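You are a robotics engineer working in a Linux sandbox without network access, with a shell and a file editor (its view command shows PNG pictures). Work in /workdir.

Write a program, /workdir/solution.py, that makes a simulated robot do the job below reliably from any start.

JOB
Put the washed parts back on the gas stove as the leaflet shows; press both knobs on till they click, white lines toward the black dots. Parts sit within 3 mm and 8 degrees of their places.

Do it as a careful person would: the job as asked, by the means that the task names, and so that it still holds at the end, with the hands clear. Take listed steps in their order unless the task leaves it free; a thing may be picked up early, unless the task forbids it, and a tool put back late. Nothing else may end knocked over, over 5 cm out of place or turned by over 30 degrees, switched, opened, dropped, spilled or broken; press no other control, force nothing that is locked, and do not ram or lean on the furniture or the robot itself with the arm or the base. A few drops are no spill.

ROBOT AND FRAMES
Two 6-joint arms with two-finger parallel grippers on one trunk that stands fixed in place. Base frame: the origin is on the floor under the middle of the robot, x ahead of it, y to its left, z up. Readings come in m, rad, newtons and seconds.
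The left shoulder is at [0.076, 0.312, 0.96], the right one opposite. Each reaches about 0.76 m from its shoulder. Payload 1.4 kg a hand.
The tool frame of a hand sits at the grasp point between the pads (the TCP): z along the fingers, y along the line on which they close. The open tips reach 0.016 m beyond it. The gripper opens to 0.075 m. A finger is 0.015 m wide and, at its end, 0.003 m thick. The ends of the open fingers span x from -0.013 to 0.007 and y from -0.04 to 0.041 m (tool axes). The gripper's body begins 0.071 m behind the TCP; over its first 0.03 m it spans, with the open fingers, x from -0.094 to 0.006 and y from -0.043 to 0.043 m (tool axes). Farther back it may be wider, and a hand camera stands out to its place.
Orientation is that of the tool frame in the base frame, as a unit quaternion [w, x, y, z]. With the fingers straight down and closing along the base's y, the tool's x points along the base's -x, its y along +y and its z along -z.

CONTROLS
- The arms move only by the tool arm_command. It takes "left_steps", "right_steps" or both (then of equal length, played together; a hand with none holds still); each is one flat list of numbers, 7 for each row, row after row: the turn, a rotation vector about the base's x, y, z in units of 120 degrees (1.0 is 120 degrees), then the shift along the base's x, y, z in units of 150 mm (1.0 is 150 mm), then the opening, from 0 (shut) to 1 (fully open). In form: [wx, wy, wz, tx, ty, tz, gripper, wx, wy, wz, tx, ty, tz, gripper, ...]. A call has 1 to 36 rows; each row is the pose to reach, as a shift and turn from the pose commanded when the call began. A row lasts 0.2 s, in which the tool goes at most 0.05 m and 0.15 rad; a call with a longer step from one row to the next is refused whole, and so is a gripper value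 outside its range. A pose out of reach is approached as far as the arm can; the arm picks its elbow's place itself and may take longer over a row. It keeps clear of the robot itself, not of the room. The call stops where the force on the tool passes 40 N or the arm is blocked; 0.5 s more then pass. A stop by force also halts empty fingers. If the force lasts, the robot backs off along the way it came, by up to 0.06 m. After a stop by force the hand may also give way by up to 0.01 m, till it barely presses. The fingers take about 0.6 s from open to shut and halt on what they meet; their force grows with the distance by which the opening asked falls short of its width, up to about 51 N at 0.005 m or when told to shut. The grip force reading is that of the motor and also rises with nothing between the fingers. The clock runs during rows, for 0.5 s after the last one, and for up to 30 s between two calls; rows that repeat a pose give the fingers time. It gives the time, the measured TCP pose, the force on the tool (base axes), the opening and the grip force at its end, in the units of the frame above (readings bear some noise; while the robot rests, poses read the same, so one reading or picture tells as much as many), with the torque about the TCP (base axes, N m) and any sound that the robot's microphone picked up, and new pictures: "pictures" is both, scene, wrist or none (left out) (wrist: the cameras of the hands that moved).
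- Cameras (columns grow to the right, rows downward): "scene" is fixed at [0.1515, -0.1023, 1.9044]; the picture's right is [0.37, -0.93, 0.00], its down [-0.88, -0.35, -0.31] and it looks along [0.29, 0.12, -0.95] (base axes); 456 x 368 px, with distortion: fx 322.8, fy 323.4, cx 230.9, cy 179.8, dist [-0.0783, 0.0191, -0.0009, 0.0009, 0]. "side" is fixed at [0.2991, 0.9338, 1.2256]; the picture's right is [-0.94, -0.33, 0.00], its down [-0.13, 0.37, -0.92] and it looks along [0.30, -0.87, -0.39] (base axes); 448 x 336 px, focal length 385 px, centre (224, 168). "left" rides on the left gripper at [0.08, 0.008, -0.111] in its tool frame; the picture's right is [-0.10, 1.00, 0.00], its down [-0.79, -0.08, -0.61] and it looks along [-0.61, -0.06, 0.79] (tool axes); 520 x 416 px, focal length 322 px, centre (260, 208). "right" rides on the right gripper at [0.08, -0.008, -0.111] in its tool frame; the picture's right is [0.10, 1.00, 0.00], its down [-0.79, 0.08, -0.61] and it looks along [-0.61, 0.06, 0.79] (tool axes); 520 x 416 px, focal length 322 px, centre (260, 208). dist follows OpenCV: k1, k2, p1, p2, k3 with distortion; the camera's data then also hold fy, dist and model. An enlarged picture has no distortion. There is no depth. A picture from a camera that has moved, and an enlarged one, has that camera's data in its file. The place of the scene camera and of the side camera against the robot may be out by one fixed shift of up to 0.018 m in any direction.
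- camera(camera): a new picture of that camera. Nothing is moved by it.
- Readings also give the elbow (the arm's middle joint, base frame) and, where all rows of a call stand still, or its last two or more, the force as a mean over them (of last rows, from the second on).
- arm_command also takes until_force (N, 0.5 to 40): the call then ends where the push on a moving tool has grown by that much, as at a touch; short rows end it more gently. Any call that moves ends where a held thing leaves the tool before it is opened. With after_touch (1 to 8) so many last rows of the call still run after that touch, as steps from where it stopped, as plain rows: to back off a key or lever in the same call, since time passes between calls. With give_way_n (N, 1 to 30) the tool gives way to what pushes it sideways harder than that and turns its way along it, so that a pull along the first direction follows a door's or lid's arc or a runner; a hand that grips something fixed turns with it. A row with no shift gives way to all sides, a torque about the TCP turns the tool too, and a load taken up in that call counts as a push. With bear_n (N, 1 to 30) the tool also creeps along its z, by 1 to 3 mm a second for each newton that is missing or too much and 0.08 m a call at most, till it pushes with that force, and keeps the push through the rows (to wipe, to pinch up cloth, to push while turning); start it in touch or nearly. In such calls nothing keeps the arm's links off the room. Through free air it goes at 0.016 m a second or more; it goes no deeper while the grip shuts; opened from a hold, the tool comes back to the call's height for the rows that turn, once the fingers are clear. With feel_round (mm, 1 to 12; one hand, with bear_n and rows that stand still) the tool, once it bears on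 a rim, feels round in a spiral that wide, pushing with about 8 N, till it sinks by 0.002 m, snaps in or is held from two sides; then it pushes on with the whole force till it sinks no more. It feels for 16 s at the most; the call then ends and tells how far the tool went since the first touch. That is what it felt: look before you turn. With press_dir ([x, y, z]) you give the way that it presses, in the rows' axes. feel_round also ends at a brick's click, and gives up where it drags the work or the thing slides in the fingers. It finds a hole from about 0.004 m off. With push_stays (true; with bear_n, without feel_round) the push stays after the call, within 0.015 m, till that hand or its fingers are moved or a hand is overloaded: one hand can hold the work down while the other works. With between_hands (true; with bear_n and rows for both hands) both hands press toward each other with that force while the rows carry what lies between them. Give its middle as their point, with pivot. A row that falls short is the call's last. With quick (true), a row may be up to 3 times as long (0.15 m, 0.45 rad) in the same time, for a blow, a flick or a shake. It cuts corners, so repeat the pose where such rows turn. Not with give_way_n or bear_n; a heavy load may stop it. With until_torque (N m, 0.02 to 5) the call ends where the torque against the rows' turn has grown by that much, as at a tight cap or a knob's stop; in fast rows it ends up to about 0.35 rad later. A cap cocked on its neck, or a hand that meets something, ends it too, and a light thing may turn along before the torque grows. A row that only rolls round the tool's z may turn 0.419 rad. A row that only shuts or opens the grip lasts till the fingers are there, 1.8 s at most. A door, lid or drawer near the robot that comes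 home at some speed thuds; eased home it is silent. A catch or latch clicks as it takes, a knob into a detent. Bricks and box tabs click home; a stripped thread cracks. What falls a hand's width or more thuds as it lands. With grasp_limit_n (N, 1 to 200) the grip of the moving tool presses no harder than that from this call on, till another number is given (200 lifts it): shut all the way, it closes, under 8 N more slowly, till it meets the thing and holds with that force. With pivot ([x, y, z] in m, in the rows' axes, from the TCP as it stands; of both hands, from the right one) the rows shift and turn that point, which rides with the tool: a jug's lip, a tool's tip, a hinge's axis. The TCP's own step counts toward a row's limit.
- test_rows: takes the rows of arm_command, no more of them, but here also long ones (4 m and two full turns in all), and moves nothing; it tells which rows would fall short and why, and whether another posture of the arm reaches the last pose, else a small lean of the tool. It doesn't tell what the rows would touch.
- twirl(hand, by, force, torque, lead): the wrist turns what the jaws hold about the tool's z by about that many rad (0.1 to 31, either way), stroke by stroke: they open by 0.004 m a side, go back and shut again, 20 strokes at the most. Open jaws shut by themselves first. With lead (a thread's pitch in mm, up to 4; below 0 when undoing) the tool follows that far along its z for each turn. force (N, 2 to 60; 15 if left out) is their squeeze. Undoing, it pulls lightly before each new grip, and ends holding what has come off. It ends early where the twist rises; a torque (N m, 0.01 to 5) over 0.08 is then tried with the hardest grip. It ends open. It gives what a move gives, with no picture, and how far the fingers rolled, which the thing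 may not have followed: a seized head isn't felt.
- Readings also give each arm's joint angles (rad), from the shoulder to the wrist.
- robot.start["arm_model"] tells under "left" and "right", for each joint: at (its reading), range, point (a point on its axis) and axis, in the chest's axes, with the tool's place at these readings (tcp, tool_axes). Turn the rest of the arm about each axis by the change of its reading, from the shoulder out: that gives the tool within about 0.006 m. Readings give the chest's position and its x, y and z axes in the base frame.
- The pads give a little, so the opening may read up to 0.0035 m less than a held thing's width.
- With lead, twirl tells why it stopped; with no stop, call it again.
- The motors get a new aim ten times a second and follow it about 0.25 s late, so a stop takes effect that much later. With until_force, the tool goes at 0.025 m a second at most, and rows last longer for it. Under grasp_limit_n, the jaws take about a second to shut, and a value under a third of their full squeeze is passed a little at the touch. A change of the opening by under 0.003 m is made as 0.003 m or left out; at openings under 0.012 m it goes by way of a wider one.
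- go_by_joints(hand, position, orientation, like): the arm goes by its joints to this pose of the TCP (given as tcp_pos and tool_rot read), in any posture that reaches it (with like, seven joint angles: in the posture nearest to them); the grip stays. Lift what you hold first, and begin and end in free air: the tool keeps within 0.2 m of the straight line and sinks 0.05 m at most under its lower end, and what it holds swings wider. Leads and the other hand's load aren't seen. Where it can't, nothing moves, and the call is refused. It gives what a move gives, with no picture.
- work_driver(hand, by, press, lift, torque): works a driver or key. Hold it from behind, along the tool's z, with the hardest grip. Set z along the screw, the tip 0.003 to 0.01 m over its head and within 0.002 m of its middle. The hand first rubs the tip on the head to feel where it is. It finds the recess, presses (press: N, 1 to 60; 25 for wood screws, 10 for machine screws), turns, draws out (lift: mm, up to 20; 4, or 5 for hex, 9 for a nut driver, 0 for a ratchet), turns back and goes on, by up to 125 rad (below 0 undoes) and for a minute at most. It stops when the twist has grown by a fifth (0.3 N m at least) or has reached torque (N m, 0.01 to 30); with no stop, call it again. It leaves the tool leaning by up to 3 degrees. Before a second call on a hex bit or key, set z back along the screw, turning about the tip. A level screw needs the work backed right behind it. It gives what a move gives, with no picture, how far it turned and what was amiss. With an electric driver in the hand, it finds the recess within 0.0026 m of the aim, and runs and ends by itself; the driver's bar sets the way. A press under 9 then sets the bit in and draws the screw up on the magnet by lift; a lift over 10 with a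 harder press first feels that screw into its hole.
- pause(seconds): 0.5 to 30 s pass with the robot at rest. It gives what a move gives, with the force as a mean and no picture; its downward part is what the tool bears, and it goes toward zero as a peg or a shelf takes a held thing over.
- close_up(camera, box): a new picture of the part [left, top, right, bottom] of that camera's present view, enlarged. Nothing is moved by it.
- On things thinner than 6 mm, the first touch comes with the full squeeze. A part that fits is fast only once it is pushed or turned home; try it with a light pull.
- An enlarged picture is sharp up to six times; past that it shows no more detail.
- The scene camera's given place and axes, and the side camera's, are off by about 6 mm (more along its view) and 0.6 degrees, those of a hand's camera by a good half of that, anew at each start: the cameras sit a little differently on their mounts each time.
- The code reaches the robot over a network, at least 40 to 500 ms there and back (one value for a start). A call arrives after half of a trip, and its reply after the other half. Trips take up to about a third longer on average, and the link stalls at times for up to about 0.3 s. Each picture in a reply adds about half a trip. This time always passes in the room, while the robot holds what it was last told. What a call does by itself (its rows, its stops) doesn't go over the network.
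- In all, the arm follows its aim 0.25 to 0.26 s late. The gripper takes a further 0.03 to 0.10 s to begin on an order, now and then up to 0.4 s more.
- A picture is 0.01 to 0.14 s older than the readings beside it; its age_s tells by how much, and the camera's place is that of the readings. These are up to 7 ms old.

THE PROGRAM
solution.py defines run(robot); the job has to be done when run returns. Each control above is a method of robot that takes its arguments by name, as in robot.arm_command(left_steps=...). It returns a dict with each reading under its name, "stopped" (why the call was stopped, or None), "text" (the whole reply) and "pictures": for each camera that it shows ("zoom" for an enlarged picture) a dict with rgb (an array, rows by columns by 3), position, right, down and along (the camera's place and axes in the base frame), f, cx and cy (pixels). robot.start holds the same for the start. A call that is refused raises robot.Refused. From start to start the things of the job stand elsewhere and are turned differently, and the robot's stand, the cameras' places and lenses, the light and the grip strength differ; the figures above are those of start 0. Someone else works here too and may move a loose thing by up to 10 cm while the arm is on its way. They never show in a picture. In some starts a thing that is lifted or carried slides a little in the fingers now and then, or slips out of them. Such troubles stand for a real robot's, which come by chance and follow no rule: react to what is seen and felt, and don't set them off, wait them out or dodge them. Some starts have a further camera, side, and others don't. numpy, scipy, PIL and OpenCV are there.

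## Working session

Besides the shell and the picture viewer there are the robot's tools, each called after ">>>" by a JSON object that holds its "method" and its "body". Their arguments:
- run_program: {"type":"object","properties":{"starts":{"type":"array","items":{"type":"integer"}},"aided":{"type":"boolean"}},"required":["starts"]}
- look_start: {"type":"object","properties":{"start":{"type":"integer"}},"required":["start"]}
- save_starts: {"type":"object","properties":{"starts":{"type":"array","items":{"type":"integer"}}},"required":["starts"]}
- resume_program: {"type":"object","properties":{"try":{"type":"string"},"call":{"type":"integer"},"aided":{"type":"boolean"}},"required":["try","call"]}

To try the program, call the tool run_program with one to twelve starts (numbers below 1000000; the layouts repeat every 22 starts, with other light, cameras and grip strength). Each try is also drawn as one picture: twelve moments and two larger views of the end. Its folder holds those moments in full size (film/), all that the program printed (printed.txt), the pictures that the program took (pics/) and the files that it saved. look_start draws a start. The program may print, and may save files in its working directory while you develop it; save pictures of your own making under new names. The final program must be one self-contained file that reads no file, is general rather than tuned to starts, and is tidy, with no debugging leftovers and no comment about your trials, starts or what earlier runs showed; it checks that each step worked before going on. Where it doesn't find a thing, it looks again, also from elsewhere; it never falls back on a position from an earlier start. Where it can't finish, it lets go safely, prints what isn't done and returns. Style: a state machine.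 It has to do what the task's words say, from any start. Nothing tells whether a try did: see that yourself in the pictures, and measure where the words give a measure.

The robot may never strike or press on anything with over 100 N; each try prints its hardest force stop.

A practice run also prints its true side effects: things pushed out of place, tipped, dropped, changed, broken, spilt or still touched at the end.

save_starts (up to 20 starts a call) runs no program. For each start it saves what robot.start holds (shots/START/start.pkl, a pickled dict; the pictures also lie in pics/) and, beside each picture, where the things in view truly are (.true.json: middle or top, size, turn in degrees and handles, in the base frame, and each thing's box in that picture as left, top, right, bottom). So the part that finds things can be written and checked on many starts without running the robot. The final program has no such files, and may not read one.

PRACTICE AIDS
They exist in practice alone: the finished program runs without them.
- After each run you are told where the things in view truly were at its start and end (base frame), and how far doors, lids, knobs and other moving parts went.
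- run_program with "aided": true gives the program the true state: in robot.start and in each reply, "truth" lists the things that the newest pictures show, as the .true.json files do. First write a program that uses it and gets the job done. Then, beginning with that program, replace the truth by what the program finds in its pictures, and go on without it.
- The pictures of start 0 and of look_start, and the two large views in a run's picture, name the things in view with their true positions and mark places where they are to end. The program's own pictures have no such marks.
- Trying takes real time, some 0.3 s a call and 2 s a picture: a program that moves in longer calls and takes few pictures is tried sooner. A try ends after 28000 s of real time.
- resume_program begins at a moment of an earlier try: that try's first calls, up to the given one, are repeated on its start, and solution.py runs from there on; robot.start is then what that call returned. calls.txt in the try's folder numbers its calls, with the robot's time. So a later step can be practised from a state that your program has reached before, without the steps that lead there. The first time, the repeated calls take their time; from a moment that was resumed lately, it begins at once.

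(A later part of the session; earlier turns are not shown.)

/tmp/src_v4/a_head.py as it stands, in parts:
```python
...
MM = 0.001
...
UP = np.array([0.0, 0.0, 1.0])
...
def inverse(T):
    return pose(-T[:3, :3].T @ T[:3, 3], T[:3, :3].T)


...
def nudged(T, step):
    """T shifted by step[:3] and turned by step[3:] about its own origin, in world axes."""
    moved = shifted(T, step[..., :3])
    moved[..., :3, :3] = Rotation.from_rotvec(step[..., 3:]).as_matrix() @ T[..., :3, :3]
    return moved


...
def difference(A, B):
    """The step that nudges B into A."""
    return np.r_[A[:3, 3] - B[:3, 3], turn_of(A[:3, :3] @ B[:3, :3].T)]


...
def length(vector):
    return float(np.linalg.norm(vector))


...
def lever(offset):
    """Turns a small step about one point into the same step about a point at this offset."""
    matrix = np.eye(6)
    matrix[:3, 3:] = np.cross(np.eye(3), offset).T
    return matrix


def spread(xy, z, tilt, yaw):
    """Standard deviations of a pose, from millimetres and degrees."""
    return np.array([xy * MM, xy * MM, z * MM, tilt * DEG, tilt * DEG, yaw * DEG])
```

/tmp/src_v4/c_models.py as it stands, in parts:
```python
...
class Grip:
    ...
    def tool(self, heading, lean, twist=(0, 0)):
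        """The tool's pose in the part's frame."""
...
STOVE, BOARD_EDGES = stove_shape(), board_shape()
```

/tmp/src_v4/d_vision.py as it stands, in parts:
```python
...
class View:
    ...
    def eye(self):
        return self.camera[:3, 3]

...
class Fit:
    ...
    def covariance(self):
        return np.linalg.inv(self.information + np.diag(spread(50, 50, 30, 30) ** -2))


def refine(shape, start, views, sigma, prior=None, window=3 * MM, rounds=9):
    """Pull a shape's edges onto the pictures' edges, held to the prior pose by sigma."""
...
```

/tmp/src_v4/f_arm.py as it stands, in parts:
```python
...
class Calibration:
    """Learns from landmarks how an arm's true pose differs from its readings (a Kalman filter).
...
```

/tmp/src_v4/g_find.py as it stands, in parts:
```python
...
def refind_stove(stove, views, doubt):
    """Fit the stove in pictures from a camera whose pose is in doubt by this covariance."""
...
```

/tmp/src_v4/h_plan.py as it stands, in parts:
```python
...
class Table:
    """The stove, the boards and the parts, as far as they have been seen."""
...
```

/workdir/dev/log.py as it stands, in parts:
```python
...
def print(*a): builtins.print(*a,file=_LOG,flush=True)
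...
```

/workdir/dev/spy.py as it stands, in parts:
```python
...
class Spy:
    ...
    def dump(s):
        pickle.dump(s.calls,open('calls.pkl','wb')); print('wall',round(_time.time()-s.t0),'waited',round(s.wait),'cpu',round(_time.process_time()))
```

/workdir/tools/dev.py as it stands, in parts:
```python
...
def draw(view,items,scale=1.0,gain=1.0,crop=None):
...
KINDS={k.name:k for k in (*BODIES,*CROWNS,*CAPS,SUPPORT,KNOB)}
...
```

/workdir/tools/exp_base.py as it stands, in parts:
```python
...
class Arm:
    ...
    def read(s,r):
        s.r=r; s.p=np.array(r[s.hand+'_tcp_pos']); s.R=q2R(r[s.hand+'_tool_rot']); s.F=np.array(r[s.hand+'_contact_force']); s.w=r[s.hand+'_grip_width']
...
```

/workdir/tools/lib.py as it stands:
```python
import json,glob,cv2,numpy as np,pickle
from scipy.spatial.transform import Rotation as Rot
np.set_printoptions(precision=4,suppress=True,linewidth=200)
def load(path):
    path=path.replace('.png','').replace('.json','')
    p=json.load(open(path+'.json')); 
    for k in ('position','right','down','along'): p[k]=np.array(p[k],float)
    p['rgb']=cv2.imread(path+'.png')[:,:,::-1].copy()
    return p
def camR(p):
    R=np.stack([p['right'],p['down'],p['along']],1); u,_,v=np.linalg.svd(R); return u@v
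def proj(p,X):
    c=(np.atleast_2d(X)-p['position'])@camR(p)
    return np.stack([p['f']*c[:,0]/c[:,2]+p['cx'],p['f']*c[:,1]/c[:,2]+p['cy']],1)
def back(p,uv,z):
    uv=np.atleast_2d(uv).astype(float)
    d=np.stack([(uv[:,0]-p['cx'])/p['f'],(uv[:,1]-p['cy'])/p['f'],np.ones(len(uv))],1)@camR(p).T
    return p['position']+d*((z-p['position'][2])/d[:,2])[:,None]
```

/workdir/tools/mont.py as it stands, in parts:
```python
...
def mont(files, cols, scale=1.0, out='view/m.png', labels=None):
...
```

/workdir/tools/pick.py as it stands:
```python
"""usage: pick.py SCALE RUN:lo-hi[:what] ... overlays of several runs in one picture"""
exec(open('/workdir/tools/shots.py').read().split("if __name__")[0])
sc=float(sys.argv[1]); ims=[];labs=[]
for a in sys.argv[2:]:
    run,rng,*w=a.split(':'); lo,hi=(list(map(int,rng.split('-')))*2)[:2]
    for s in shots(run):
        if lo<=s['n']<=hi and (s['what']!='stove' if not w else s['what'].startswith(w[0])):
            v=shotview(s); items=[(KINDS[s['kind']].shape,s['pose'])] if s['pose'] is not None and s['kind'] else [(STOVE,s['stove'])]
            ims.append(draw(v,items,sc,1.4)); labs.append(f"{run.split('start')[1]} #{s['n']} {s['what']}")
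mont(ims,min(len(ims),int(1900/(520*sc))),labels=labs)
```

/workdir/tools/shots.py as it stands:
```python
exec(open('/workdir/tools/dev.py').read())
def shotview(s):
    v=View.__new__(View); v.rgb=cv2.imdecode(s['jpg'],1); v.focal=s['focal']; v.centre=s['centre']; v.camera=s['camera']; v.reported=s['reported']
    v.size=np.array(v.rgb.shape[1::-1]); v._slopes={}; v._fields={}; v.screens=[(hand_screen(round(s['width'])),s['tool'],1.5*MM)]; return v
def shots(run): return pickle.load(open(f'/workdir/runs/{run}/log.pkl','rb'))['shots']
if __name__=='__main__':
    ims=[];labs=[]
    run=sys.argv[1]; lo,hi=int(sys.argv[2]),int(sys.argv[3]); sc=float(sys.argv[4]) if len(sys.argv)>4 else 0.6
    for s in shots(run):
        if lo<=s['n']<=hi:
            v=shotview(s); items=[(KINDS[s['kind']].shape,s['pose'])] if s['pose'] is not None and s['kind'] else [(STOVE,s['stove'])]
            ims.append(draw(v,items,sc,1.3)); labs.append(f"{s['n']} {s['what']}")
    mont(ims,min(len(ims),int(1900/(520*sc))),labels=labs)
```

```bash
cd /workdir; python tools/ins.py 016 "large burner cap" | tail -27; python tools/ins.py 016 "knob" bad | tail -11
```

```text
('small burner crown', 0) tries 12 ok 12 (by wiggle 0)
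l 20 #220 r 0 45 g0 OK  d(-2.3,-1.3,3.5) d(-1.4,-0.4,1.0) d(-0.3,-0.6,0.0) gap 0.6 release
l 22 #177 l 0 45 g0 OK  d(-1.9,0.6,4.9) d(-2.2,0.6,1.4) d(-1.0,0.1,0.1) gap 0.5 release
l 23 #145 l 0 35 g0 OK  d(-0.4,0.5,1.1) d(0.0,0.4,0.8) d(0.1,0.4,0.1) gap 0.1 release
l 26 #248 r 0 50 g0 BAD d(-0.2,-0.2,7.3) d(3.2,1.0,6.4) gap 6.9 retry
l 26 #260 r 1 50 g0 BAD d(-0.9,-1.7,7.2) d(1.6,-1.3,5.9) gap 6.2 retry
l 26 #272 r 2 50 g0 BAD d(-1.1,-0.7,6.9) d(2.0,1.6,5.7) gap 6.6 retry
l 26 #285 r 3 50 g0 BAD d(-1.2,0.5,7.3) d(1.7,1.9,6.4) gap 6.4 retry
l 26 #299 r 4 50 g0 BAD d(0.5,1.7,5.5) d(3.3,2.3,4.6) gap 5.5 retry
l 26 #316 r 5 50 g0 BAD d(0.1,1.1,5.7) d(2.3,3.1,4.7) gap 5.9 retry
l 26 #329 r 6 50 g0 BAD d(0.2,0.6,6.1) d(3.6,2.1,5.4) gap 6.5 retry
l 26 #381 r 0 45 g0 BAD d(0.2,-0.8,5.7) d(3.8,2.2,5.0) gap 6.5 retry
l 26 #393 r 1 45 g0 OK  d(-2.7,-2.0,-0.5) gap 1.4 release
l 27 #193 r 0 45 g0 OK  d(-0.1,1.3,5.6) d(0.5,1.7,4.1) d(0.1,1.9,2.8) gap 3.7 release
l 29 #218 l 0 45 g0 BAD d(-0.3,0.5,6.2) d(3.0,-1.1,4.9) gap 5.7 retry
l 29 #230 l 1 45 g0 OK  d(-2.5,1.5,3.3) d(-2.5,1.3,1.1) d(-0.4,0.1,0.5) gap 2.9 release
l 30 #208 l 0 44 g0 BAD d(-1.5,0.5,7.3) d(-0.3,0.8,3.6) gap 4.0 retry
l 30 #218 l 1 44 g0 OK  d(-0.3,0.4,8.7) d(0.5,-0.9,4.5) d(1.0,-1.4,3.2) gap 3.7 release
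l 31 #180 r 0 44 g1 OK  d(-2.9,-0.9,3.3) d(-2.1,-0.8,0.5) gap 0.7 release
l 32 #164 r 0 50 g0 BAD d(0.3,0.5,7.4) d(2.5,1.1,6.1) gap 6.9 retry
l 32 #178 r 1 50 g0 BAD d(0.4,-0.5,6.3) d(2.2,-0.4,5.2) gap 6.1 retry
l 32 #191 r 2 50 g0 BAD d(0.7,0.6,7.1) d(1.7,1.8,5.9) gap 6.4 retry
l 32 #210 r 3 50 g0 BAD d(-2.1,-1.8,6.1) d(-0.5,-1.3,5.1) gap 5.2 retry
l 32 #222 r 4 50 g0 OK  d(-1.2,0.6,6.9) d(-0.8,0.8,5.1) d(0.0,0.3,3.3) gap 3.1 release
l 33 #167 l 0 45 g0 OK  d(-0.8,0.1,5.8) d(-0.5,-0.3,0.6) gap 0.9 release
l 34 #172 r 0 45 g0 OK  d(-1.5,-0.8,4.4) d(-1.3,-0.4,0.9) d(0.0,0.8,0.2) gap 0.8 release
l 43 #202 r 0 44 g0 OK  d(-1.5,-0.8,3.0) d(-0.7,-1.1,0.5) gap 1.2 release
('small burner crown', 0) tries 12 ok 12 (by wiggle 0)
g 20 #356 l 0 30 g0 BAD d(0.3,-0.2,11.9) d(0.1,0.2,10.6) gap 11.7 retry
g 20 #410 r 0 9 g0 BAD d(-1.0,-0.5,12.8) d(-1.2,-0.2,11.9) gap 12.0 retry
g 23 #289 l 0 14 g0 BAD d(-0.8,0.8,13.1) d(-1.1,0.5,11.6) d(-1.5,0.6,10.5) gap 11.1 retry
g 27 #383 r 0 67 g3 BAD d(1.4,1.2,14.2) d(3.8,0.6,13.5) gap 14.5 retry
g 27 #401 r 1 67 g3 BAD d(1.5,-1.1,14.0) d(3.3,-2.1,13.4) gap 14.7 retry
g 27 #425 r 2 66 g3 BAD d(1.2,-0.4,15.5) d(2.0,-1.7,14.1) gap 14.9 retry
g 27 #455 r 3 66 g3 BAD d(1.9,-1.1,12.6) d(4.1,-1.5,11.9) gap 14.1 retry
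g 27 #524 r 0 20 g0 BAD d(-1.8,-0.8,12.6) d(-2.0,-0.8,11.8) gap 11.8 retry
g 29 #350 l 0 0 g1 BAD d(0.1,-1.1,14.3) d(0.4,-0.7,12.3) d(-0.3,-0.9,10.9) gap 10.9 retry
g 34 #324 l 0 30 g0 BAD d(-0.3,-0.8,13.8) d(-0.4,-0.3,11.1) gap 11.6 retry
```

```bash
cd /workdir; rm -f view/m.png; python tools/pick.py 0.7 016_start22:19-23:stove; python - <<'E'
import pickle,numpy as np
np.set_printoptions(precision=3,suppress=True,linewidth=200)
C=pickle.load(open('/workdir/runs/016_start22/calls.pkl','rb'))
for i in range(14,24):
    c=C[i]; r=c['reply']; print(i+1,c['name'],[ (k,len(v)//7) for k,v in c['kw'].items() if 'steps' in k],r['t'],r['left_tcp_pos'],r['left_joint angles'])
E
ls runs/016_start22/pics | head -30 | tr '\n' ' '; cat runs/016_start22/pics/019_left.json
```

```text
15 arm_command [('right_steps', 21)] 47.2 [0.1002, 0.5213, 1.0021] [-1.36, -0.026, 0.0, 1.761, 1.391, 1.576, -0.145]
16 arm_command [('right_steps', 7)] 50.8 [0.1002, 0.5213, 1.0021] [-1.36, -0.026, 0.0, 1.761, 1.391, 1.576, -0.145]
17 arm_command [('right_steps', 12)] 54.0 [0.1002, 0.5213, 1.0021] [-1.36, -0.026, 0.0, 1.761, 1.391, 1.576, -0.145]
18 arm_command [('right_steps', 22)] 59.3 [0.1002, 0.5212, 1.0021] [-1.36, -0.026, 0.0, 1.761, 1.391, 1.576, -0.145]
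19 arm_command [('left_steps', 23)] 64.7 [0.5166, 0.0705, 0.9432] [0.468, 0.953, 0.0, 0.567, 1.3, 1.587, 0.035]
20 arm_command [('left_steps', 7)] 68.2 [0.4792, -0.003, 0.8718] [0.611, 1.086, 0.0, 0.597, 1.234, 1.429, -0.363]
21 arm_command [('left_steps', 12)] 73.2 [0.5234, 0.034, 0.876] [0.572, 0.951, 0.0, 0.859, 0.983, 1.869, 0.529]
22 arm_command [('left_steps', 6)] 76.4 [0.448, 0.0428, 0.9426] [0.586, 0.616, 0.0, 1.162, 1.021, 1.648, 0.278]
23 arm_command [('left_steps', 7)] 80.5 [0.5147, 0.0609, 0.9222] [0.471, 0.826, 0.0, 0.897, 1.04, 1.494, -0.154]
24 arm_command [('left_steps', 16)] 86.6 [0.4903, 0.4352, 0.8223] [-0.295, 0.942, 0.0, 1.068, 1.072, 1.59, -0.014]
000_left.json 000_left.png 000_right.json 000_right.png 000_scene.json 000_scene.png 000_side.json 000_side.png 004_zoom.json 004_zoom.png 005_zoom.json 005_zoom.png 006_zoom.json 006_zoom.png 007_zoom.json 007_zoom.png 008_zoom.json 008_zoom.png 009_zoom.json 009_zoom.png 010_zoom.json 010_zoom.png 011_zoom.json 011_zoom.png 012_zoom.json 012_zoom.png 013_zoom.json 013_zoom.png 014_zoom.json 014_zoom.png cat: runs/016_start22/pics/019_left.json: No such file or directory
```

View /workdir/view/m.png

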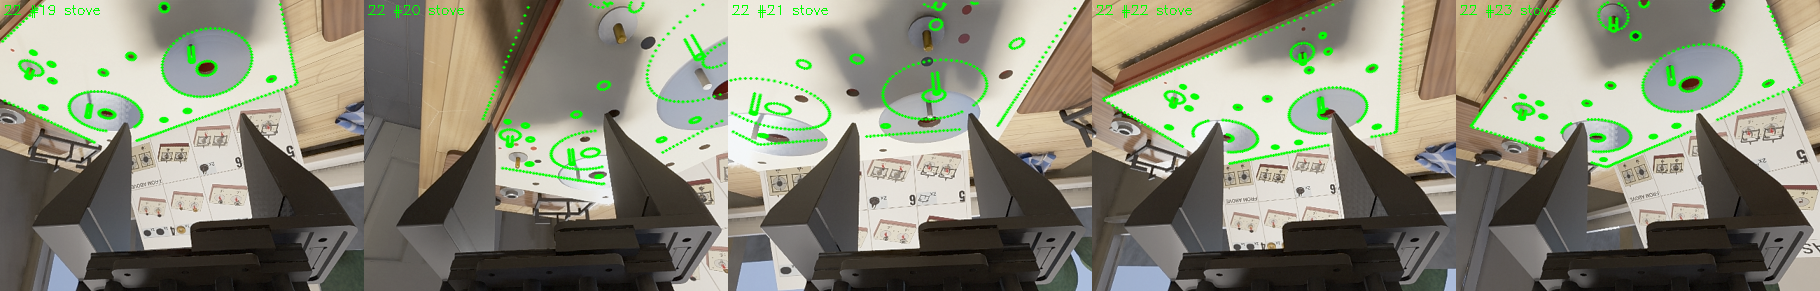

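```bash
cd /workdir; cat src/d_vision.py; cat tools/dev.py
```

```text
# ---------------------------------------------------------------- seeing

COLOUR_MIX = np.array([[1, 1, 1], [2.2, 0, -2.2], [-1.2, 2.4, -1.2]], np.float32) / 3


class View:
    """One picture, its camera's pose in the world, and what stands in front of the camera."""

    def __init__(self, picture, correction=np.eye(4), screens=()):
        u, _, v = np.linalg.svd(np.stack([picture["right"], picture["down"], picture["along"]], 1))
        self.reported = pose(picture["position"], u @ v)
        self.camera = correction @ self.reported
        self.focal = picture["f"]
        self.centre = np.array([picture["cx"], picture["cy"]]) - 0.5
        self.rgb = np.asarray(picture["rgb"])
        self.size = np.array(self.rgb.shape[1::-1])
        self.screens = list(screens)
        self._slopes = {}
        self._fields = {}

    @property
    def eye(self):
        return self.camera[:3, 3]

    def project(self, points):
        local = (points - self.eye) @ self.camera[:3, :3]
        return self.focal * local[..., :2] / np.maximum(local[..., 2:], 0.01) + self.centre

    def ray(self, pixel):
        direction = self.camera[:3, :3] @ np.r_[(pixel - self.centre) / self.focal, 1]
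        return direction / length(direction)

    def on_level(self, pixel, z):
        ray = self.ray(pixel)
        return self.eye + ray * (z - self.eye[2]) / ray[2]

    def inside(self, pixels, border=3):
        return np.all((pixels > border) & (pixels < self.size - 1 - border), -1)

    def scale(self, point):
        """Pixels per metre at a point."""
        return self.focal / max((point - self.eye) @ self.camera[:3, 2], 0.03)

    def colours(self, points):
        """The logarithm of the picture's colour at each point."""
        pixels = self.project(points).astype(np.float32)
        return np.log(cv2.remap(self.rgb, pixels[None], None, cv2.INTER_LINEAR)[0] + 25.0)

    def slopes(self, blur):
        """Colour gradients along the columns and the rows, scaled by the picture's own grain."""
        if blur not in self._slopes:
            colours = cv2.GaussianBlur(np.log(self.rgb + np.float32(25)) @ COLOUR_MIX.T, (0, 0), blur)
            du, dv = (cv2.Sobel(colours, -1, *order) / 8 for order in ((1, 0), (0, 1)))
            grain = np.median(np.sqrt(np.sum(du[::3, ::3] ** 2 + dv[::3, ::3] ** 2, 2)))
            unit = 2.0 * grain + 0.006 / blur
            self._slopes[blur] = du / unit, dv / unit
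        return self._slopes[blur]

    def field(self, shrink):
        """Edge directions as doubled angles, smoothed and thinned out by a whole factor."""
        if shrink not in self._fields:
            du, dv = self.slopes(1.0 if shrink < 3 else 1.6)
            uu, vv, uv = np.sum(du * du, 2), np.sum(dv * dv, 2), np.sum(du * dv, 2)
            directions = np.dstack([uu - vv, 2 * uv]) / (uu + vv + 2.0)[..., None]
            smooth = cv2.GaussianBlur(directions, (0, 0), 0.7 * shrink)
            self._fields[shrink] = np.ascontiguousarray(smooth[::shrink, ::shrink]) * max(1.0, 0.45 * shrink)
        return self._fields[shrink]

    def visible_edges(self, shape, T):
        """A shape's edge points and tangents, in its own frame, that this picture should show."""
        points, tangents = shape.edges(apply(inverse(T), self.eye))
        world = apply(T, points)
        keep = self.inside(self.project(world)) & ((world - self.eye) @ self.camera[:3, 2] > 0.03)
        for screen, place, margin in self.screens:
            back = inverse(place)
            keep[keep] = ~screen.hides(apply(back, world[keep]), apply(back, self.eye), margin)
        return points[keep], tangents[keep]

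    def trace(self, T, points, tangents):
        """Pixels of edge points and the edges' normals there."""
        pixels = self.project(apply(T, points))
        run = self.project(apply(T, points + 0.1 * MM * tangents)) - pixels
        return pixels, np.c_[-run[:, 1], run[:, 0]] / (np.linalg.norm(run, axis=1)[:, None] + 1e-12)

    def profiles(self, pixels, normals, offsets, blur):
        """How strong an edge of the right direction is at each offset along each normal."""
        spots = (pixels[:, None] + offsets[:, None] * normals[:, None]).astype(np.float32)
        du, dv = (cv2.remap(s, spots, None, cv2.INTER_LINEAR) for s in self.slopes(blur))
        nu, nv = normals[:, 0, None, None], normals[:, 1, None, None]
        across, along = np.sum((du * nu + dv * nv) ** 2, 2), np.sum((dv * nu - du * nv) ** 2, 2)
        return np.sqrt(np.maximum(across - 3 * along, 0))

    def nearest_edges(self, pixels, normals, window):
        """Offset to the most likely edge along each normal, and the faith in it from 0 to 1."""
        stride = max(0.75, window / 8)
        offsets = np.arange(-int(window / stride) - 2, int(window / stride) + 3) * stride
        strength = self.profiles(pixels, normals, offsets, 1.0 if window < 12 else 1.6)
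        before, middle, after = strength[:, :-2], strength[:, 1:-1], strength[:, 2:]
        peaks = (middle > before) & (middle >= after)
        exact = offsets[1:-1] + stride * np.where(peaks, 0.5 * (after - before) / (2 * middle - before - after + 1e-9), 0)
        faith = peaks * middle ** 2 / (middle ** 2 + 1.5) * np.exp(-2.0 * (exact / window) ** 2)
        best = np.arange(len(pixels)), np.argmax(faith * (middle + 1e-6) ** 0.25, 1)
        return exact[best], faith[best]


@dataclass
class Fit:
    pose: np.ndarray
    score: float = 0.0          # share of the expected edges that are really there
    merit: float = 0.0          # millimetres of edge explained, less a toll for all that is expected
    information: np.ndarray = field(default_factory=lambda: np.zeros((6, 6)))

    @property
    def credit(self):
        """The merit, less a toll for lying aslant, which loose parts seldom do."""
        return self.merit - 12 * np.sin(tilt_of(self.pose))

    @property
    def convincing(self):
        return self.score > 0.43 and self.merit > 18

    @property
    def covariance(self):
        return np.linalg.inv(self.information + np.diag(spread(50, 50, 30, 30) ** -2))


def refine(shape, start, views, sigma, prior=None, window=3 * MM, rounds=9):
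    """Pull a shape's edges onto the pictures' edges, held to the prior pose by sigma."""
    T, prior = start, start if prior is None else prior
    stiffness = np.diag(sigma ** -2.0) if sigma.ndim == 1 else np.linalg.inv(sigma)
    for index in range(rounds):
        if index % 3 == 0:
            samples = [view.visible_edges(shape, T) for view in views]
        information, pull, seen = np.zeros((6, 6)), np.zeros(6), []
        for view, (points, tangents) in zip(views, samples):
            if len(points) < 8:
                continue
            scale = view.scale(apply(T, points.mean(0)))
            finest = max(1.6, 0.45 * MM * scale)
            widest = max(finest, window * scale)
            width = widest * (finest / widest) ** min(1.0, index / max(rounds - 3, 1))
            pixels, normals = view.trace(T, points, tangents)
            offsets, faith = view.nearest_edges(pixels, normals, width)
            world = apply(T, points)
            local = (world - view.eye) @ view.camera[:3, :3]
            rate = np.c_[normals, -np.sum(normals * local[:, :2], 1) / local[:, 2]] * view.focal / local[:, 2:]
            rate = rate @ view.camera[:3, :3].T
            jacobian = np.c_[rate, np.cross(world - T[:3, 3], rate)]
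            weights = faith / (0.3 * width) ** 2 * min(1.0, 60 / len(points))
            information += jacobian.T @ (weights[:, None] * jacobian)
            pull += jacobian.T @ (weights * offsets)
            seen.append((pixels / (scale * MM), faith))
        if not seen:
            return Fit(T)
        T = nudged(T, np.linalg.solve(information + stiffness, pull + stiffness @ difference(prior, T)))
    shares = np.concatenate([edge_shares(spots) for spots, _ in seen])
    faith = np.concatenate([faith for _, faith in seen])
    return Fit(T, float(faith.mean()), float(shares @ (faith - 0.3)), information)


def edge_shares(spots, blur=1.3):
    """The length of edge that each spot stands for, where edges that coincide count once."""
    pairs = cKDTree(spots).query_pairs(3 * blur, output_type="ndarray")
    nearness = np.exp(-0.5 * np.sum((spots[pairs[:, 0]] - spots[pairs[:, 1]]) ** 2, 1) / blur ** 2)
    return blur * np.sqrt(2 * np.pi) / (1 + np.bincount(pairs.ravel(), np.repeat(nearness, 2), len(spots)))


def best_fit(shape, starts, views, sigma, window, prior=None):
    fits = [refine(shape, T, views, sigma, prior, window) for T in starts]
    return max(fits, key=lambda fit: fit.merit, default=Fit(np.eye(4)))


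def polish(shape, fit, views, sigma, hop, tries, prior=None):
    """Shake a fit out of a near miss: restart it from random poses that look much the same."""
    for step in np.random.default_rng(0).normal(size=(tries, 6)) * hop:
        start = nudged(fit.pose, step)
        for _, shift in best_shifts(shape, start, views[0], 3 * hop[0], 1.2 * MM):
            other = refine(shape, swung(start, views[0], shift), views, sigma, prior, 2 * MM)
            fit = other if other.merit > fit.merit else fit
    return fit


def best_shifts(shape, T, view, reach, cell, count=1):
    """Slide a shape's outline over a picture: the best (score, pixel shift) pairs."""
    points, tangents = view.visible_edges(shape, T)
    if len(points) < 12:
        return []
    scale = view.scale(apply(T, points.mean(0)))
    shrink = int(np.clip(round(cell * scale), 1, 12))
    pixels, normals = view.trace(T, points, tangents)
    cells = np.round(pixels / shrink).astype(int)
    low = cells.min(0)
    stencil = np.zeros((*(cells.max(0) - low + 1)[::-1], 2), np.float32)
    doubled = np.c_[normals[:, 0] ** 2 - normals[:, 1] ** 2, 2 * normals[:, 0] * normals[:, 1]]
    np.add.at(stencil, (cells[:, 1] - low[1], cells[:, 0] - low[0]), doubled / len(cells))
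    radius = min(int(reach * scale / shrink) + 1, int(view.size[0] / shrink))
    padded = cv2.copyMakeBorder(view.field(shrink), *[radius] * 4, cv2.BORDER_CONSTANT)
    area = padded[low[1]:low[1] + stencil.shape[0] + 2 * radius, low[0]:low[0] + stencil.shape[1] + 2 * radius]
    scores = cv2.matchTemplate(area, stencil, cv2.TM_CCORR)
    found = []
    for _ in range(count):
        _, score, _, at = cv2.minMaxLoc(scores)
        found.append((score, (np.array(at) - radius) * shrink))
        cv2.circle(scores, at, 4, -1.0, -1)
    return found


def swung(T, view, shift):
    """A pose turned about the camera so that its picture moves by the pixel shift."""
    pixel = np.clip(view.project(T[:3, 3]), 0, view.size)
    R = turn(np.cross(view.ray(pixel), view.ray(pixel + shift)))
    return pose(view.eye - R @ view.eye, R) @ T

import sys,os,glob,pickle,json,time
sys.path.insert(0,'/workdir/tools')
for _f in sorted(glob.glob('/workdir/src/*.py')): exec(compile(open(_f).read(),_f,'exec'))
from lib import load
from mont import mont
np.set_printoptions(precision=4,suppress=True,linewidth=200)
def draw(view,items,scale=1.0,gain=1.0,crop=None):
    im=cv2.resize(np.clip(255*(view.rgb[:,:,::-1]/255.)**(1/gain),0,255).astype(np.uint8),None,fx=scale,fy=scale,interpolation=cv2.INTER_CUBIC)
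    allp=[]
    for k,(shape,T) in enumerate(items):
        P,t=view.visible_edges(shape,T)
        if len(P)==0: continue
        px,n=view.trace(T,P,t); allp.append(px)
        for p in px: cv2.circle(im,tuple(np.round(((p+0.5)*scale-0.5)*8).astype(int)),7,[(0,255,0),(255,0,255),(255,255,0),(0,128,255)][k%4],-1,cv2.LINE_AA,3)
    if crop and allp:
        px=allp[0]*scale; c=(px.min(0)+px.max(0))/2; h=max((px.max(0)-px.min(0)).max()*0.65,20)
        M=np.array([[crop/2/h,0,crop/2-c[0]*crop/2/h],[0,crop/2/h,crop/2-c[1]*crop/2/h]])
        im=cv2.warpAffine(im,M,(crop,crop))
    return im
def bundle(build,par,free,obs,sig=None,iters=6,window=1.0,verbose=True):
    """obs: list of [views,T]; refine the shape's parameters and all poses"""
    par=dict(par); sig=spread(20,20,10,10) if sig is None else sig
    for it in range(iters):
        shape=build(**par); H=np.zeros((len(free),)*2); g=np.zeros(len(free)); sc=[]
        alts=[build(**(par|{k:par[k]+1e-4})) for k in free]
        for o in obs:
            f=refine(shape,o[1],o[0],sig,window=window*MM,rounds=5); o[1]=T=f.pose; sc.append(f.score)
            A=np.zeros((6+len(free),)*2); b=np.zeros(6+len(free))
            for view in o[0]:
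                eye=apply(inverse(T),view.eye)
                def raw(s):
                    h=s.hides; s.hides=lambda p,e,margin=0: np.zeros(len(p),bool); r=s.edges(eye); s.hides=h; return r
                P,t=raw(shape); keep=~shape.hides(P,eye,-0.12*MM); W=apply(T,P); keep&=view.inside(view.project(W))&((W-view.eye)@view.camera[:3,2]>0.03)
                for scr,pl,m in view.screens: keep&=~scr.hides(apply(inverse(pl),W),apply(inverse(pl),view.eye),m)
                if keep.sum()<8: continue
                px,n=view.trace(T,P[keep],t[keep]); s=view.scale(W[keep].mean(0))
                off,fa=view.nearest_edges(px,n,max(2.0,window*MM*s*(1 if it<iters-2 else 0.5)))
                J=[]
                for k in range(6):
                    e=np.zeros(6); e[k]=1e-6; J.append(np.sum((view.project(apply(nudged(T,e),P[keep]))-px)*n,1)/1e-6)
                for a in alts:
                    Q=raw(a)[0]
                    J.append(np.sum((view.project(apply(T,Q[keep]))-px)*n,1)/1e-4 if len(Q)==len(P) else 0*off)
                J=np.array(J).T; A+=J.T@(fa[:,None]*J); b+=J.T@(fa*off)
            A[:6,:6]+=np.diag(sig**-2.0); K=A[6:,:6]@np.linalg.inv(A[:6,:6])
            H+=A[6:,6:]-K@A[:6,6:]; g+=b[6:]-K@b[:6]
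        C=np.linalg.inv(H+np.eye(len(free))*0.3); d=C@g
        for k,x in zip(free,d): par[k]+=x
    if verbose: print('scores',np.round(sc,2)); print(', '.join(f'{k}={par[k]:.2f}±{s:.2f}' for k,s in zip(free,np.sqrt(np.diag(C)))))
    return par
KINDS={k.name:k for k in (*BODIES,*CROWNS,*CAPS,SUPPORT,KNOB)}
def wristview(l):
    v=View(l['pic']); v.camera=l['camera']; v.screens=[(hand_screen(75),l['tool'],1.5*MM)]; return v
def centre_of(kind,T):
    c=kind.shape.cloud; return apply(T,(c.min(0)+c.max(0))/2)
```

```bash
cd /workdir; cat > /tmp/raw.py <<'E'
exec(open('/workdir/tools/shots.py').read().split("if __name__")[0])
run=sys.argv[1]; C=pickle.load(open(f'/workdir/runs/{run}/calls.pkl','rb'))
for s in shots(run):
    if s['what']=='stove' and int(sys.argv[2])<=s['n']<=int(sys.argv[3]):
        v=shotview(s); f=refind_stove(s['stove'],[v],np.diag(spread(25,25,4,3)**2))
        true=s['stove']@inverse(f.pose)@v.camera
        c=next(c for c in C[s['n']-1::-1] if c['name']=='arm_command'); side='left' if 'left_steps' in c['kw'] else 'right'
        print(s['n'],side[0],'%.2f'%f.score,(difference(true,s['reported'])/spread(1,1,1,1)).round(1),np.array(c['reply'][side+'_joint angles']).round(2))
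E
python /tmp/raw.py 016_start22 15 70; python - <<'E'
import pickle,numpy as np
np.set_printoptions(precision=3,suppress=True,linewidth=200)
C=pickle.load(open('/workdir/runs/016_start22/calls.pkl','rb'))
print(np.array(C[18]['kw']['left_steps']).reshape(-1,7)[-6:]); print(C[18]['reply']['text'])
E
ls runs/016_start22/pics | grep -v zoom | sed -n 9,22p | tr '\n' ' '
```

```text
15 r 0.70 [ 8.3 -3.4 17.4  1.8 -1.9  0.1] [ 0.27  0.69  0.    1.03  1.09  1.53 -0.15]
16 r 0.72 [ 9.9 -4.9 17.3  1.8 -1.3  0.2] [ 0.46  0.82  0.    1.02  1.01  1.38 -0.56]
17 r 0.71 [ 8.5 -0.8 18.5  1.8 -1.6  0.6] [0.4  0.67 0.   1.3  0.7  1.79 0.34]
19 l 0.77 [12.5 -2.9 24.5 -3.8 -6.4 -1.8] [0.47 0.95 0.   0.57 1.3  1.59 0.04]
20 l 0.68 [ 8.6  0.2 13.2 -2.9 -3.1 -1.8] [ 0.61  1.09  0.    0.6   1.23  1.43 -0.36]
21 l 0.73 [ 5.6 -3.1 16.7 -2.4 -2.4 -2.2] [0.57 0.95 0.   0.86 0.98 1.87 0.53]
22 l 0.77 [ 8.7 -2.  16.3 -2.5 -2.9 -1.8] [0.59 0.62 0.   1.16 1.02 1.65 0.28]
23 l 0.75 [ 9.  -0.7 15.4 -2.3 -3.6 -2. ] [ 0.47  0.83  0.    0.9   1.04  1.49 -0.15]
51 l 0.60 [ 9.   1.6 18.9 -1.3 -3.6 -2.2] [ 0.42  0.97  0.    1.03  0.45  1.55 -0.02]
60 l 0.57 [ 9.1  2.1 18.9 -1.1 -3.7 -2.2] [ 0.41  0.98  0.    1.02  0.41  1.52 -0.02]
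70 l 0.65 [ 9.6  0.8 19.3 -1.1 -3.7 -2.2] [ 0.4   0.84  0.    1.26  0.31  1.52 -0.03]
[[ 0.072 -0.124 -0.674  2.388 -2.58  -0.331  1.   ]
 [ 0.071 -0.135 -0.711  2.521 -2.723 -0.35   1.   ]
 [ 0.068 -0.147 -0.748  2.653 -2.867 -0.368  1.   ]
 [ 0.065 -0.16  -0.784  2.786 -3.01  -0.387  1.   ]
 [ 0.065 -0.16  -0.784  2.786 -3.01  -0.387  1.   ]
 [ 0.065 -0.16  -0.784  2.786 -3.01  -0.387  1.   ]]
t: 64.7
left_tcp_pos: [0.5166, 0.0705, 0.9432]
left_tool_rot: [0.156, 0.211, 0.964, -0.033]
left_contact_force: [11.9, -5.1, 2.1]
left_mean force: [5.51, -3.14, 1.82]
left_moment: [0.05, 0.07, 0.06]
left_grip_width: 0.0751
left_gripper_force: 0.1
left_joint angles: [0.468, 0.953, 0.0, 0.567, 1.3, 1.587, 0.035]
left_elbow: [0.2701, 0.1941, 1.1132]
right_tcp_pos: [0.0851, -0.5093, 0.984]
right_tool_rot: [-0.024, 0.572, 0.82, -0.002]
right_contact_force: [-0.4, 1.1, -1.0]
right_mean force: [-0.55, 1.43, -0.89]
right_moment: [-0.06, 0.05, -0.03]
right_grip_width: 0.0751
right_gripper_force: 0.1
right_joint angles: [-1.388, -0.042, 0.0, 1.859, 1.356, 1.607, -0.169]
right_elbow: [0.0621, -0.3088, 1.2239]
left joints allow a turn about the tool's z of: [2.094, -2.094]
chest position: [0.0, -0.0, 0.9598]
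chest axes: [[1.0, 0.0, 0.0], [0.0, 1.0, 0.0], [0.0, 0.0, 1.0]]
016_right.json 016_right.png 018_right.json 018_right.png 019_right.json 019_right.png 023_left.json 023_left.png 025_left.json 025_left.png 026_left.json 026_left.png 028_left.json 028_left.png 
```

```bash
cd /workdir; cat runs/016_start22/pics/023_left.json; echo; python - <<'E'
import pickle,numpy as np,glob
np.set_printoptions(precision=3,suppress=True,linewidth=200)
C=pickle.load(open('/workdir/runs/016_start22/calls.pkl','rb'))
for c in C:
    if c['name']!='arm_command' : print(c['name'],list(c['reply'].keys()),repr(c['reply']['text'][:200])); break
print([ (c['name'],list(c['reply'].keys())) for c in C if c['name']=='camera'][:1])
print(list(C[18]['reply'].keys()))
# drift of an arm between the end of its own call and the next call of the other arm
D=[]
for d in glob.glob('/workdir/runs/01[56]_start*'):
    C=[c for c in pickle.load(open(d+'/calls.pkl','rb')) if c and c['name']=='arm_command']
    for a,b in zip(C,C[1:]):
        for s in ('left','right'):
            if s+'_steps' in a['kw'] and s+'_steps' not in b['kw']:
                D.append(np.abs(np.array(a['reply'][s+'_joint angles'])-b['reply'][s+'_joint angles']).max())
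print(len(D),np.percentile(D,[50,90,99,100]))
E
```

```text
{"position": [0.4191, 0.1238, 1.0226], "right": [0.5001, 0.8653, 0.0354], "down": [0.4695, -0.3053, 0.8284], "along": [0.7277, -0.3977, -0.5589], "f": 322.4, "cx": 260.0, "cy": 208.0, "age_s": 0.035}
close_up ['stopped', 'text', '3.73 times; it has an f, cx and cy of its own'] '3.73 times; it has an f, cx and cy of its own'
[('camera', ['stopped', 'text', 'taken'])]
['stopped', 'text', 't', 'left_tcp_pos', 'left_tool_rot', 'left_contact_force', 'left_mean force', 'left_moment', 'left_grip_width', 'left_gripper_force', 'left_joint angles', 'left_elbow', 'right_tcp_pos', 'right_tool_rot', 'right_contact_force', 'right_mean force', 'right_moment', 'right_grip_width', 'right_gripper_force', 'right_joint angles', 'right_elbow', "left joints allow a turn about the tool's z of", 'chest position', 'chest axes']
204 [0.001 0.002 0.004 0.005]
```

```bash
cd /workdir; rm -f view/m.png; cat > /tmp/raw2.py <<'E'
exec(open('/workdir/tools/shots.py').read().split("if __name__")[0])
s=[s for s in shots('016_start22') if s['n']==19][0]
v=shotview(s); f=refind_stove(s['stove'],[v],np.diag(spread(25,25,4,3)**2)); print(f.score,f.merit)
a=draw(v,[(STOVE,f.pose)],1.8,1.0)
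cam=v.camera
v.camera=nudged(s['reported'],np.array([9,-1,16,-2.4,-3.2,-2])*spread(1,1,1,1))
b=draw(v,[(STOVE,s['stove'])],1.8,1.0)
g=refine(STOVE,s['stove'],[v],spread(20,20,4,4),window=8*MM,rounds=12); print(g.score,g.merit,difference(g.pose,s['stove'])/spread(1,1,1,1))
mont([a[:450],b[:450]],2)
E
python /tmp/raw2.py
```

```text
0.7748259108512908 692.3889437020765
0.08145185795494013 -315.38298621735316 [-4.4816  4.1708  3.7807 -0.0858  0.5465 -0.4339]
```

View /workdir/view/m.png

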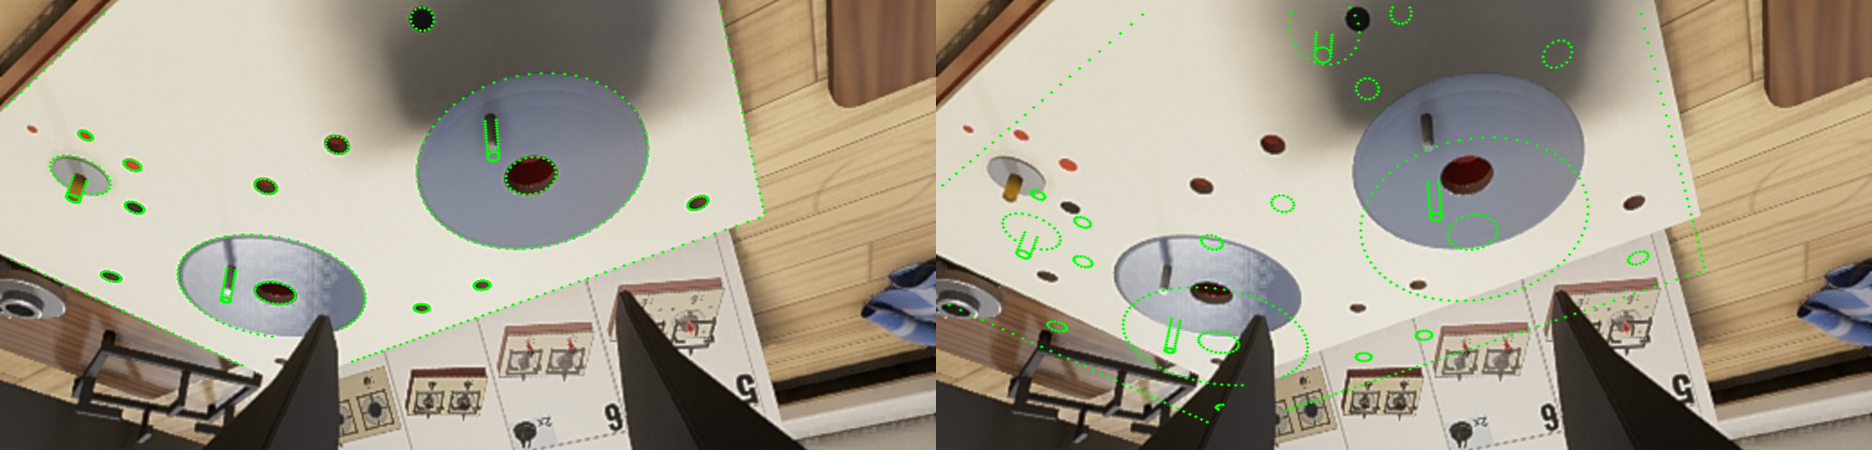

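```bash
cd /workdir; cat > /tmp/sur.py <<'E'
exec(open('/workdir/tools/shots.py').read().split("if __name__")[0])
out=[];bias={}
for d in sorted(glob.glob('/workdir/runs/01[56]_start*')):
    L=pickle.load(open(d+'/log.pkl','rb')); snaps=[pickle.loads(s) for s in L['snaps']]
    for s in L['shots']:
        if s['what']=='placed':
            ray=s['pose'][:3,3]-s['camera'][:3,3]; ray/=length(ray); f=ray*(1,1,0); f/=length(f); e=(s['pose'][:3,3]-s['ref'][:3,3])/MM
            bias.setdefault(s['kind'],[]).append((e@f,e@np.cross(UP,f),e[2]))
        if s['what']!='stove': continue
        sn=[x for x in snaps if x['n']<s['n']][-1]
        if sn['state'] not in('align','check'): continue
        a=sn['arms'][sn['arm']]; cal=Calibration(a['base']); cal.__dict__.update(a['cal']); tool=cal.true(a['reading'])
        v=shotview(s); v.screens+=[(KINDS[p.kind.name].shape,T,1.5*MM) for p,T in zip(Table(s['stove'],[]).parts,s['others']) if T is not None]
        f=refine(STOVE,s['stove'],[v],spread(20,20,4,4),window=2*MM,rounds=4)
        carry=lever(s['stove'][:3,3]-tool[:3,3]); S=carry@cal.covariance(a['reading'])@carry.T+f.covariance+np.diag(spread(.2,.2,.05,.05)**2)
        e=difference(s['pose'],s['stove']); out.append((d.split('runs/')[1],s['n'],f.merit,f.score,e@np.linalg.solve(S,e),length(e[:3])/MM,(v.eye[2]-s['stove'][2,3])/MM))
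pickle.dump(out,open('/tmp/sur.pkl','wb'))
A=np.array([o[2:] for o in out]); 
for lo,hi in((-99,20),(20,35),(35,50),(50,70),(70,100),(100,300)):
    k=(A[:,4]>=lo)&(A[:,4]<hi)
    if k.any(): print('eye',lo,hi,k.sum(),'surprise',np.percentile(A[k,2],[50,90,99,100]).round(),'merit',np.percentile(A[k,0],[0,10,50]).round())
for o in out:
    if o[4]>45 and o[0] not in('016_start27','015_start5'): print(o[0],o[1],np.round(o[2:],1))
for k,v in bias.items(): v=np.array(v); print(k,len(v),'fwd/side/z mean',v.mean(0).round(2),'sd',v.std(0).round(2),'min fwd',v[:,0].min().round(1),'max',v[:,0].max().round(1))
E
python /tmp/sur.py
```

```text
eye -99 20 30 surprise [  72. 1085. 2572. 3023.] merit [-120.  -40.  119.]
eye 20 35 9 surprise [15. 81. 94. 96.] merit [114. 130. 153.]
eye 35 50 68 surprise [  8.  21. 228. 485.] merit [  9.  65. 143.]
eye 50 70 201 surprise [  7.  28.  81. 128.] merit [ 53.  95. 145.]
eye 70 100 408 surprise [  5.  15.  52. 111.] merit [-43. 107. 177.]
eye 100 300 351 surprise [  5.  13.  51. 131.] merit [-10.  81. 164.]
015_start0 289 [151.1   0.5  76.8   3.2  27.8]
015_start0 316 [132.6   0.5  47.4   3.8  13.9]
015_start0 331 [79.5  0.7 73.1  7.1 17.3]
015_start13 195 [133.5   0.6  95.9   4.1  34.1]
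015_start13 211 [141.6   0.6  53.    2.9  36. ]
015_start15 404 [  9.    0.3 484.7   8.4  46.3]
015_start16 151 [207.8   0.7  90.    1.8  70.5]
015_start2 355 [36.1  0.4 52.4  6.6 79.3]
015_start3 114 [111.7   0.5  45.7   1.7  52.9]
016_start20 61 [210.4   0.5  53.7   1.4  70. ]
016_start22 51 [322.    0.6 103.7  15.   73.7]
016_start22 252 [78.1  0.5 81.   6.5 51. ]
016_start22 301 [114.5   0.5 110.5  12.5  88. ]
016_start26 260 [103.2   0.5  81.8   4.5  57. ]
016_start26 272 [91.8  0.5 56.   3.5 58.8]
016_start26 285 [96.4  0.5 51.4  3.2 59.1]
016_start30 328 [79.3  0.8 73.4  2.4 62. ]
016_start33 126 [149.9   0.6 101.5   5.9  41.5]
large burner body 24 fwd/side/z mean [ 1.06  0.08 -0.32] sd [0.45 0.31 0.14] min fwd 0.3 max 1.9
small burner body 24 fwd/side/z mean [ 0.95  0.17 -0.38] sd [0.5  0.31 0.14] min fwd 0.1 max 1.8
large burner crown 24 fwd/side/z mean [ 0.67  0.24 -0.33] sd [0.84 0.54 0.19] min fwd -0.7 max 2.1
small burner crown 24 fwd/side/z mean [ 0.67  0.03 -0.3 ] sd [0.79 0.77 0.31] min fwd -0.6 max 2.1
large burner cap 24 fwd/side/z mean [ 0.42 -0.04  0.42] sd [2.11 0.49 0.64] min fwd -5.3 max 2.9
small burner cap 25 fwd/side/z mean [0.26 0.24 0.52] sd [1.76 0.7  0.52] min fwd -5.5 max 4.9
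pan support 48 fwd/side/z mean [ 0.69 -0.02 -0.04] sd [1.35 0.64 0.2 ] min fwd -5.7 max 5.3
gas knob 48 fwd/side/z mean [ 0.47 -0.   -0.26] sd [0.59 0.25 0.58] min fwd -0.8 max 1.7
```

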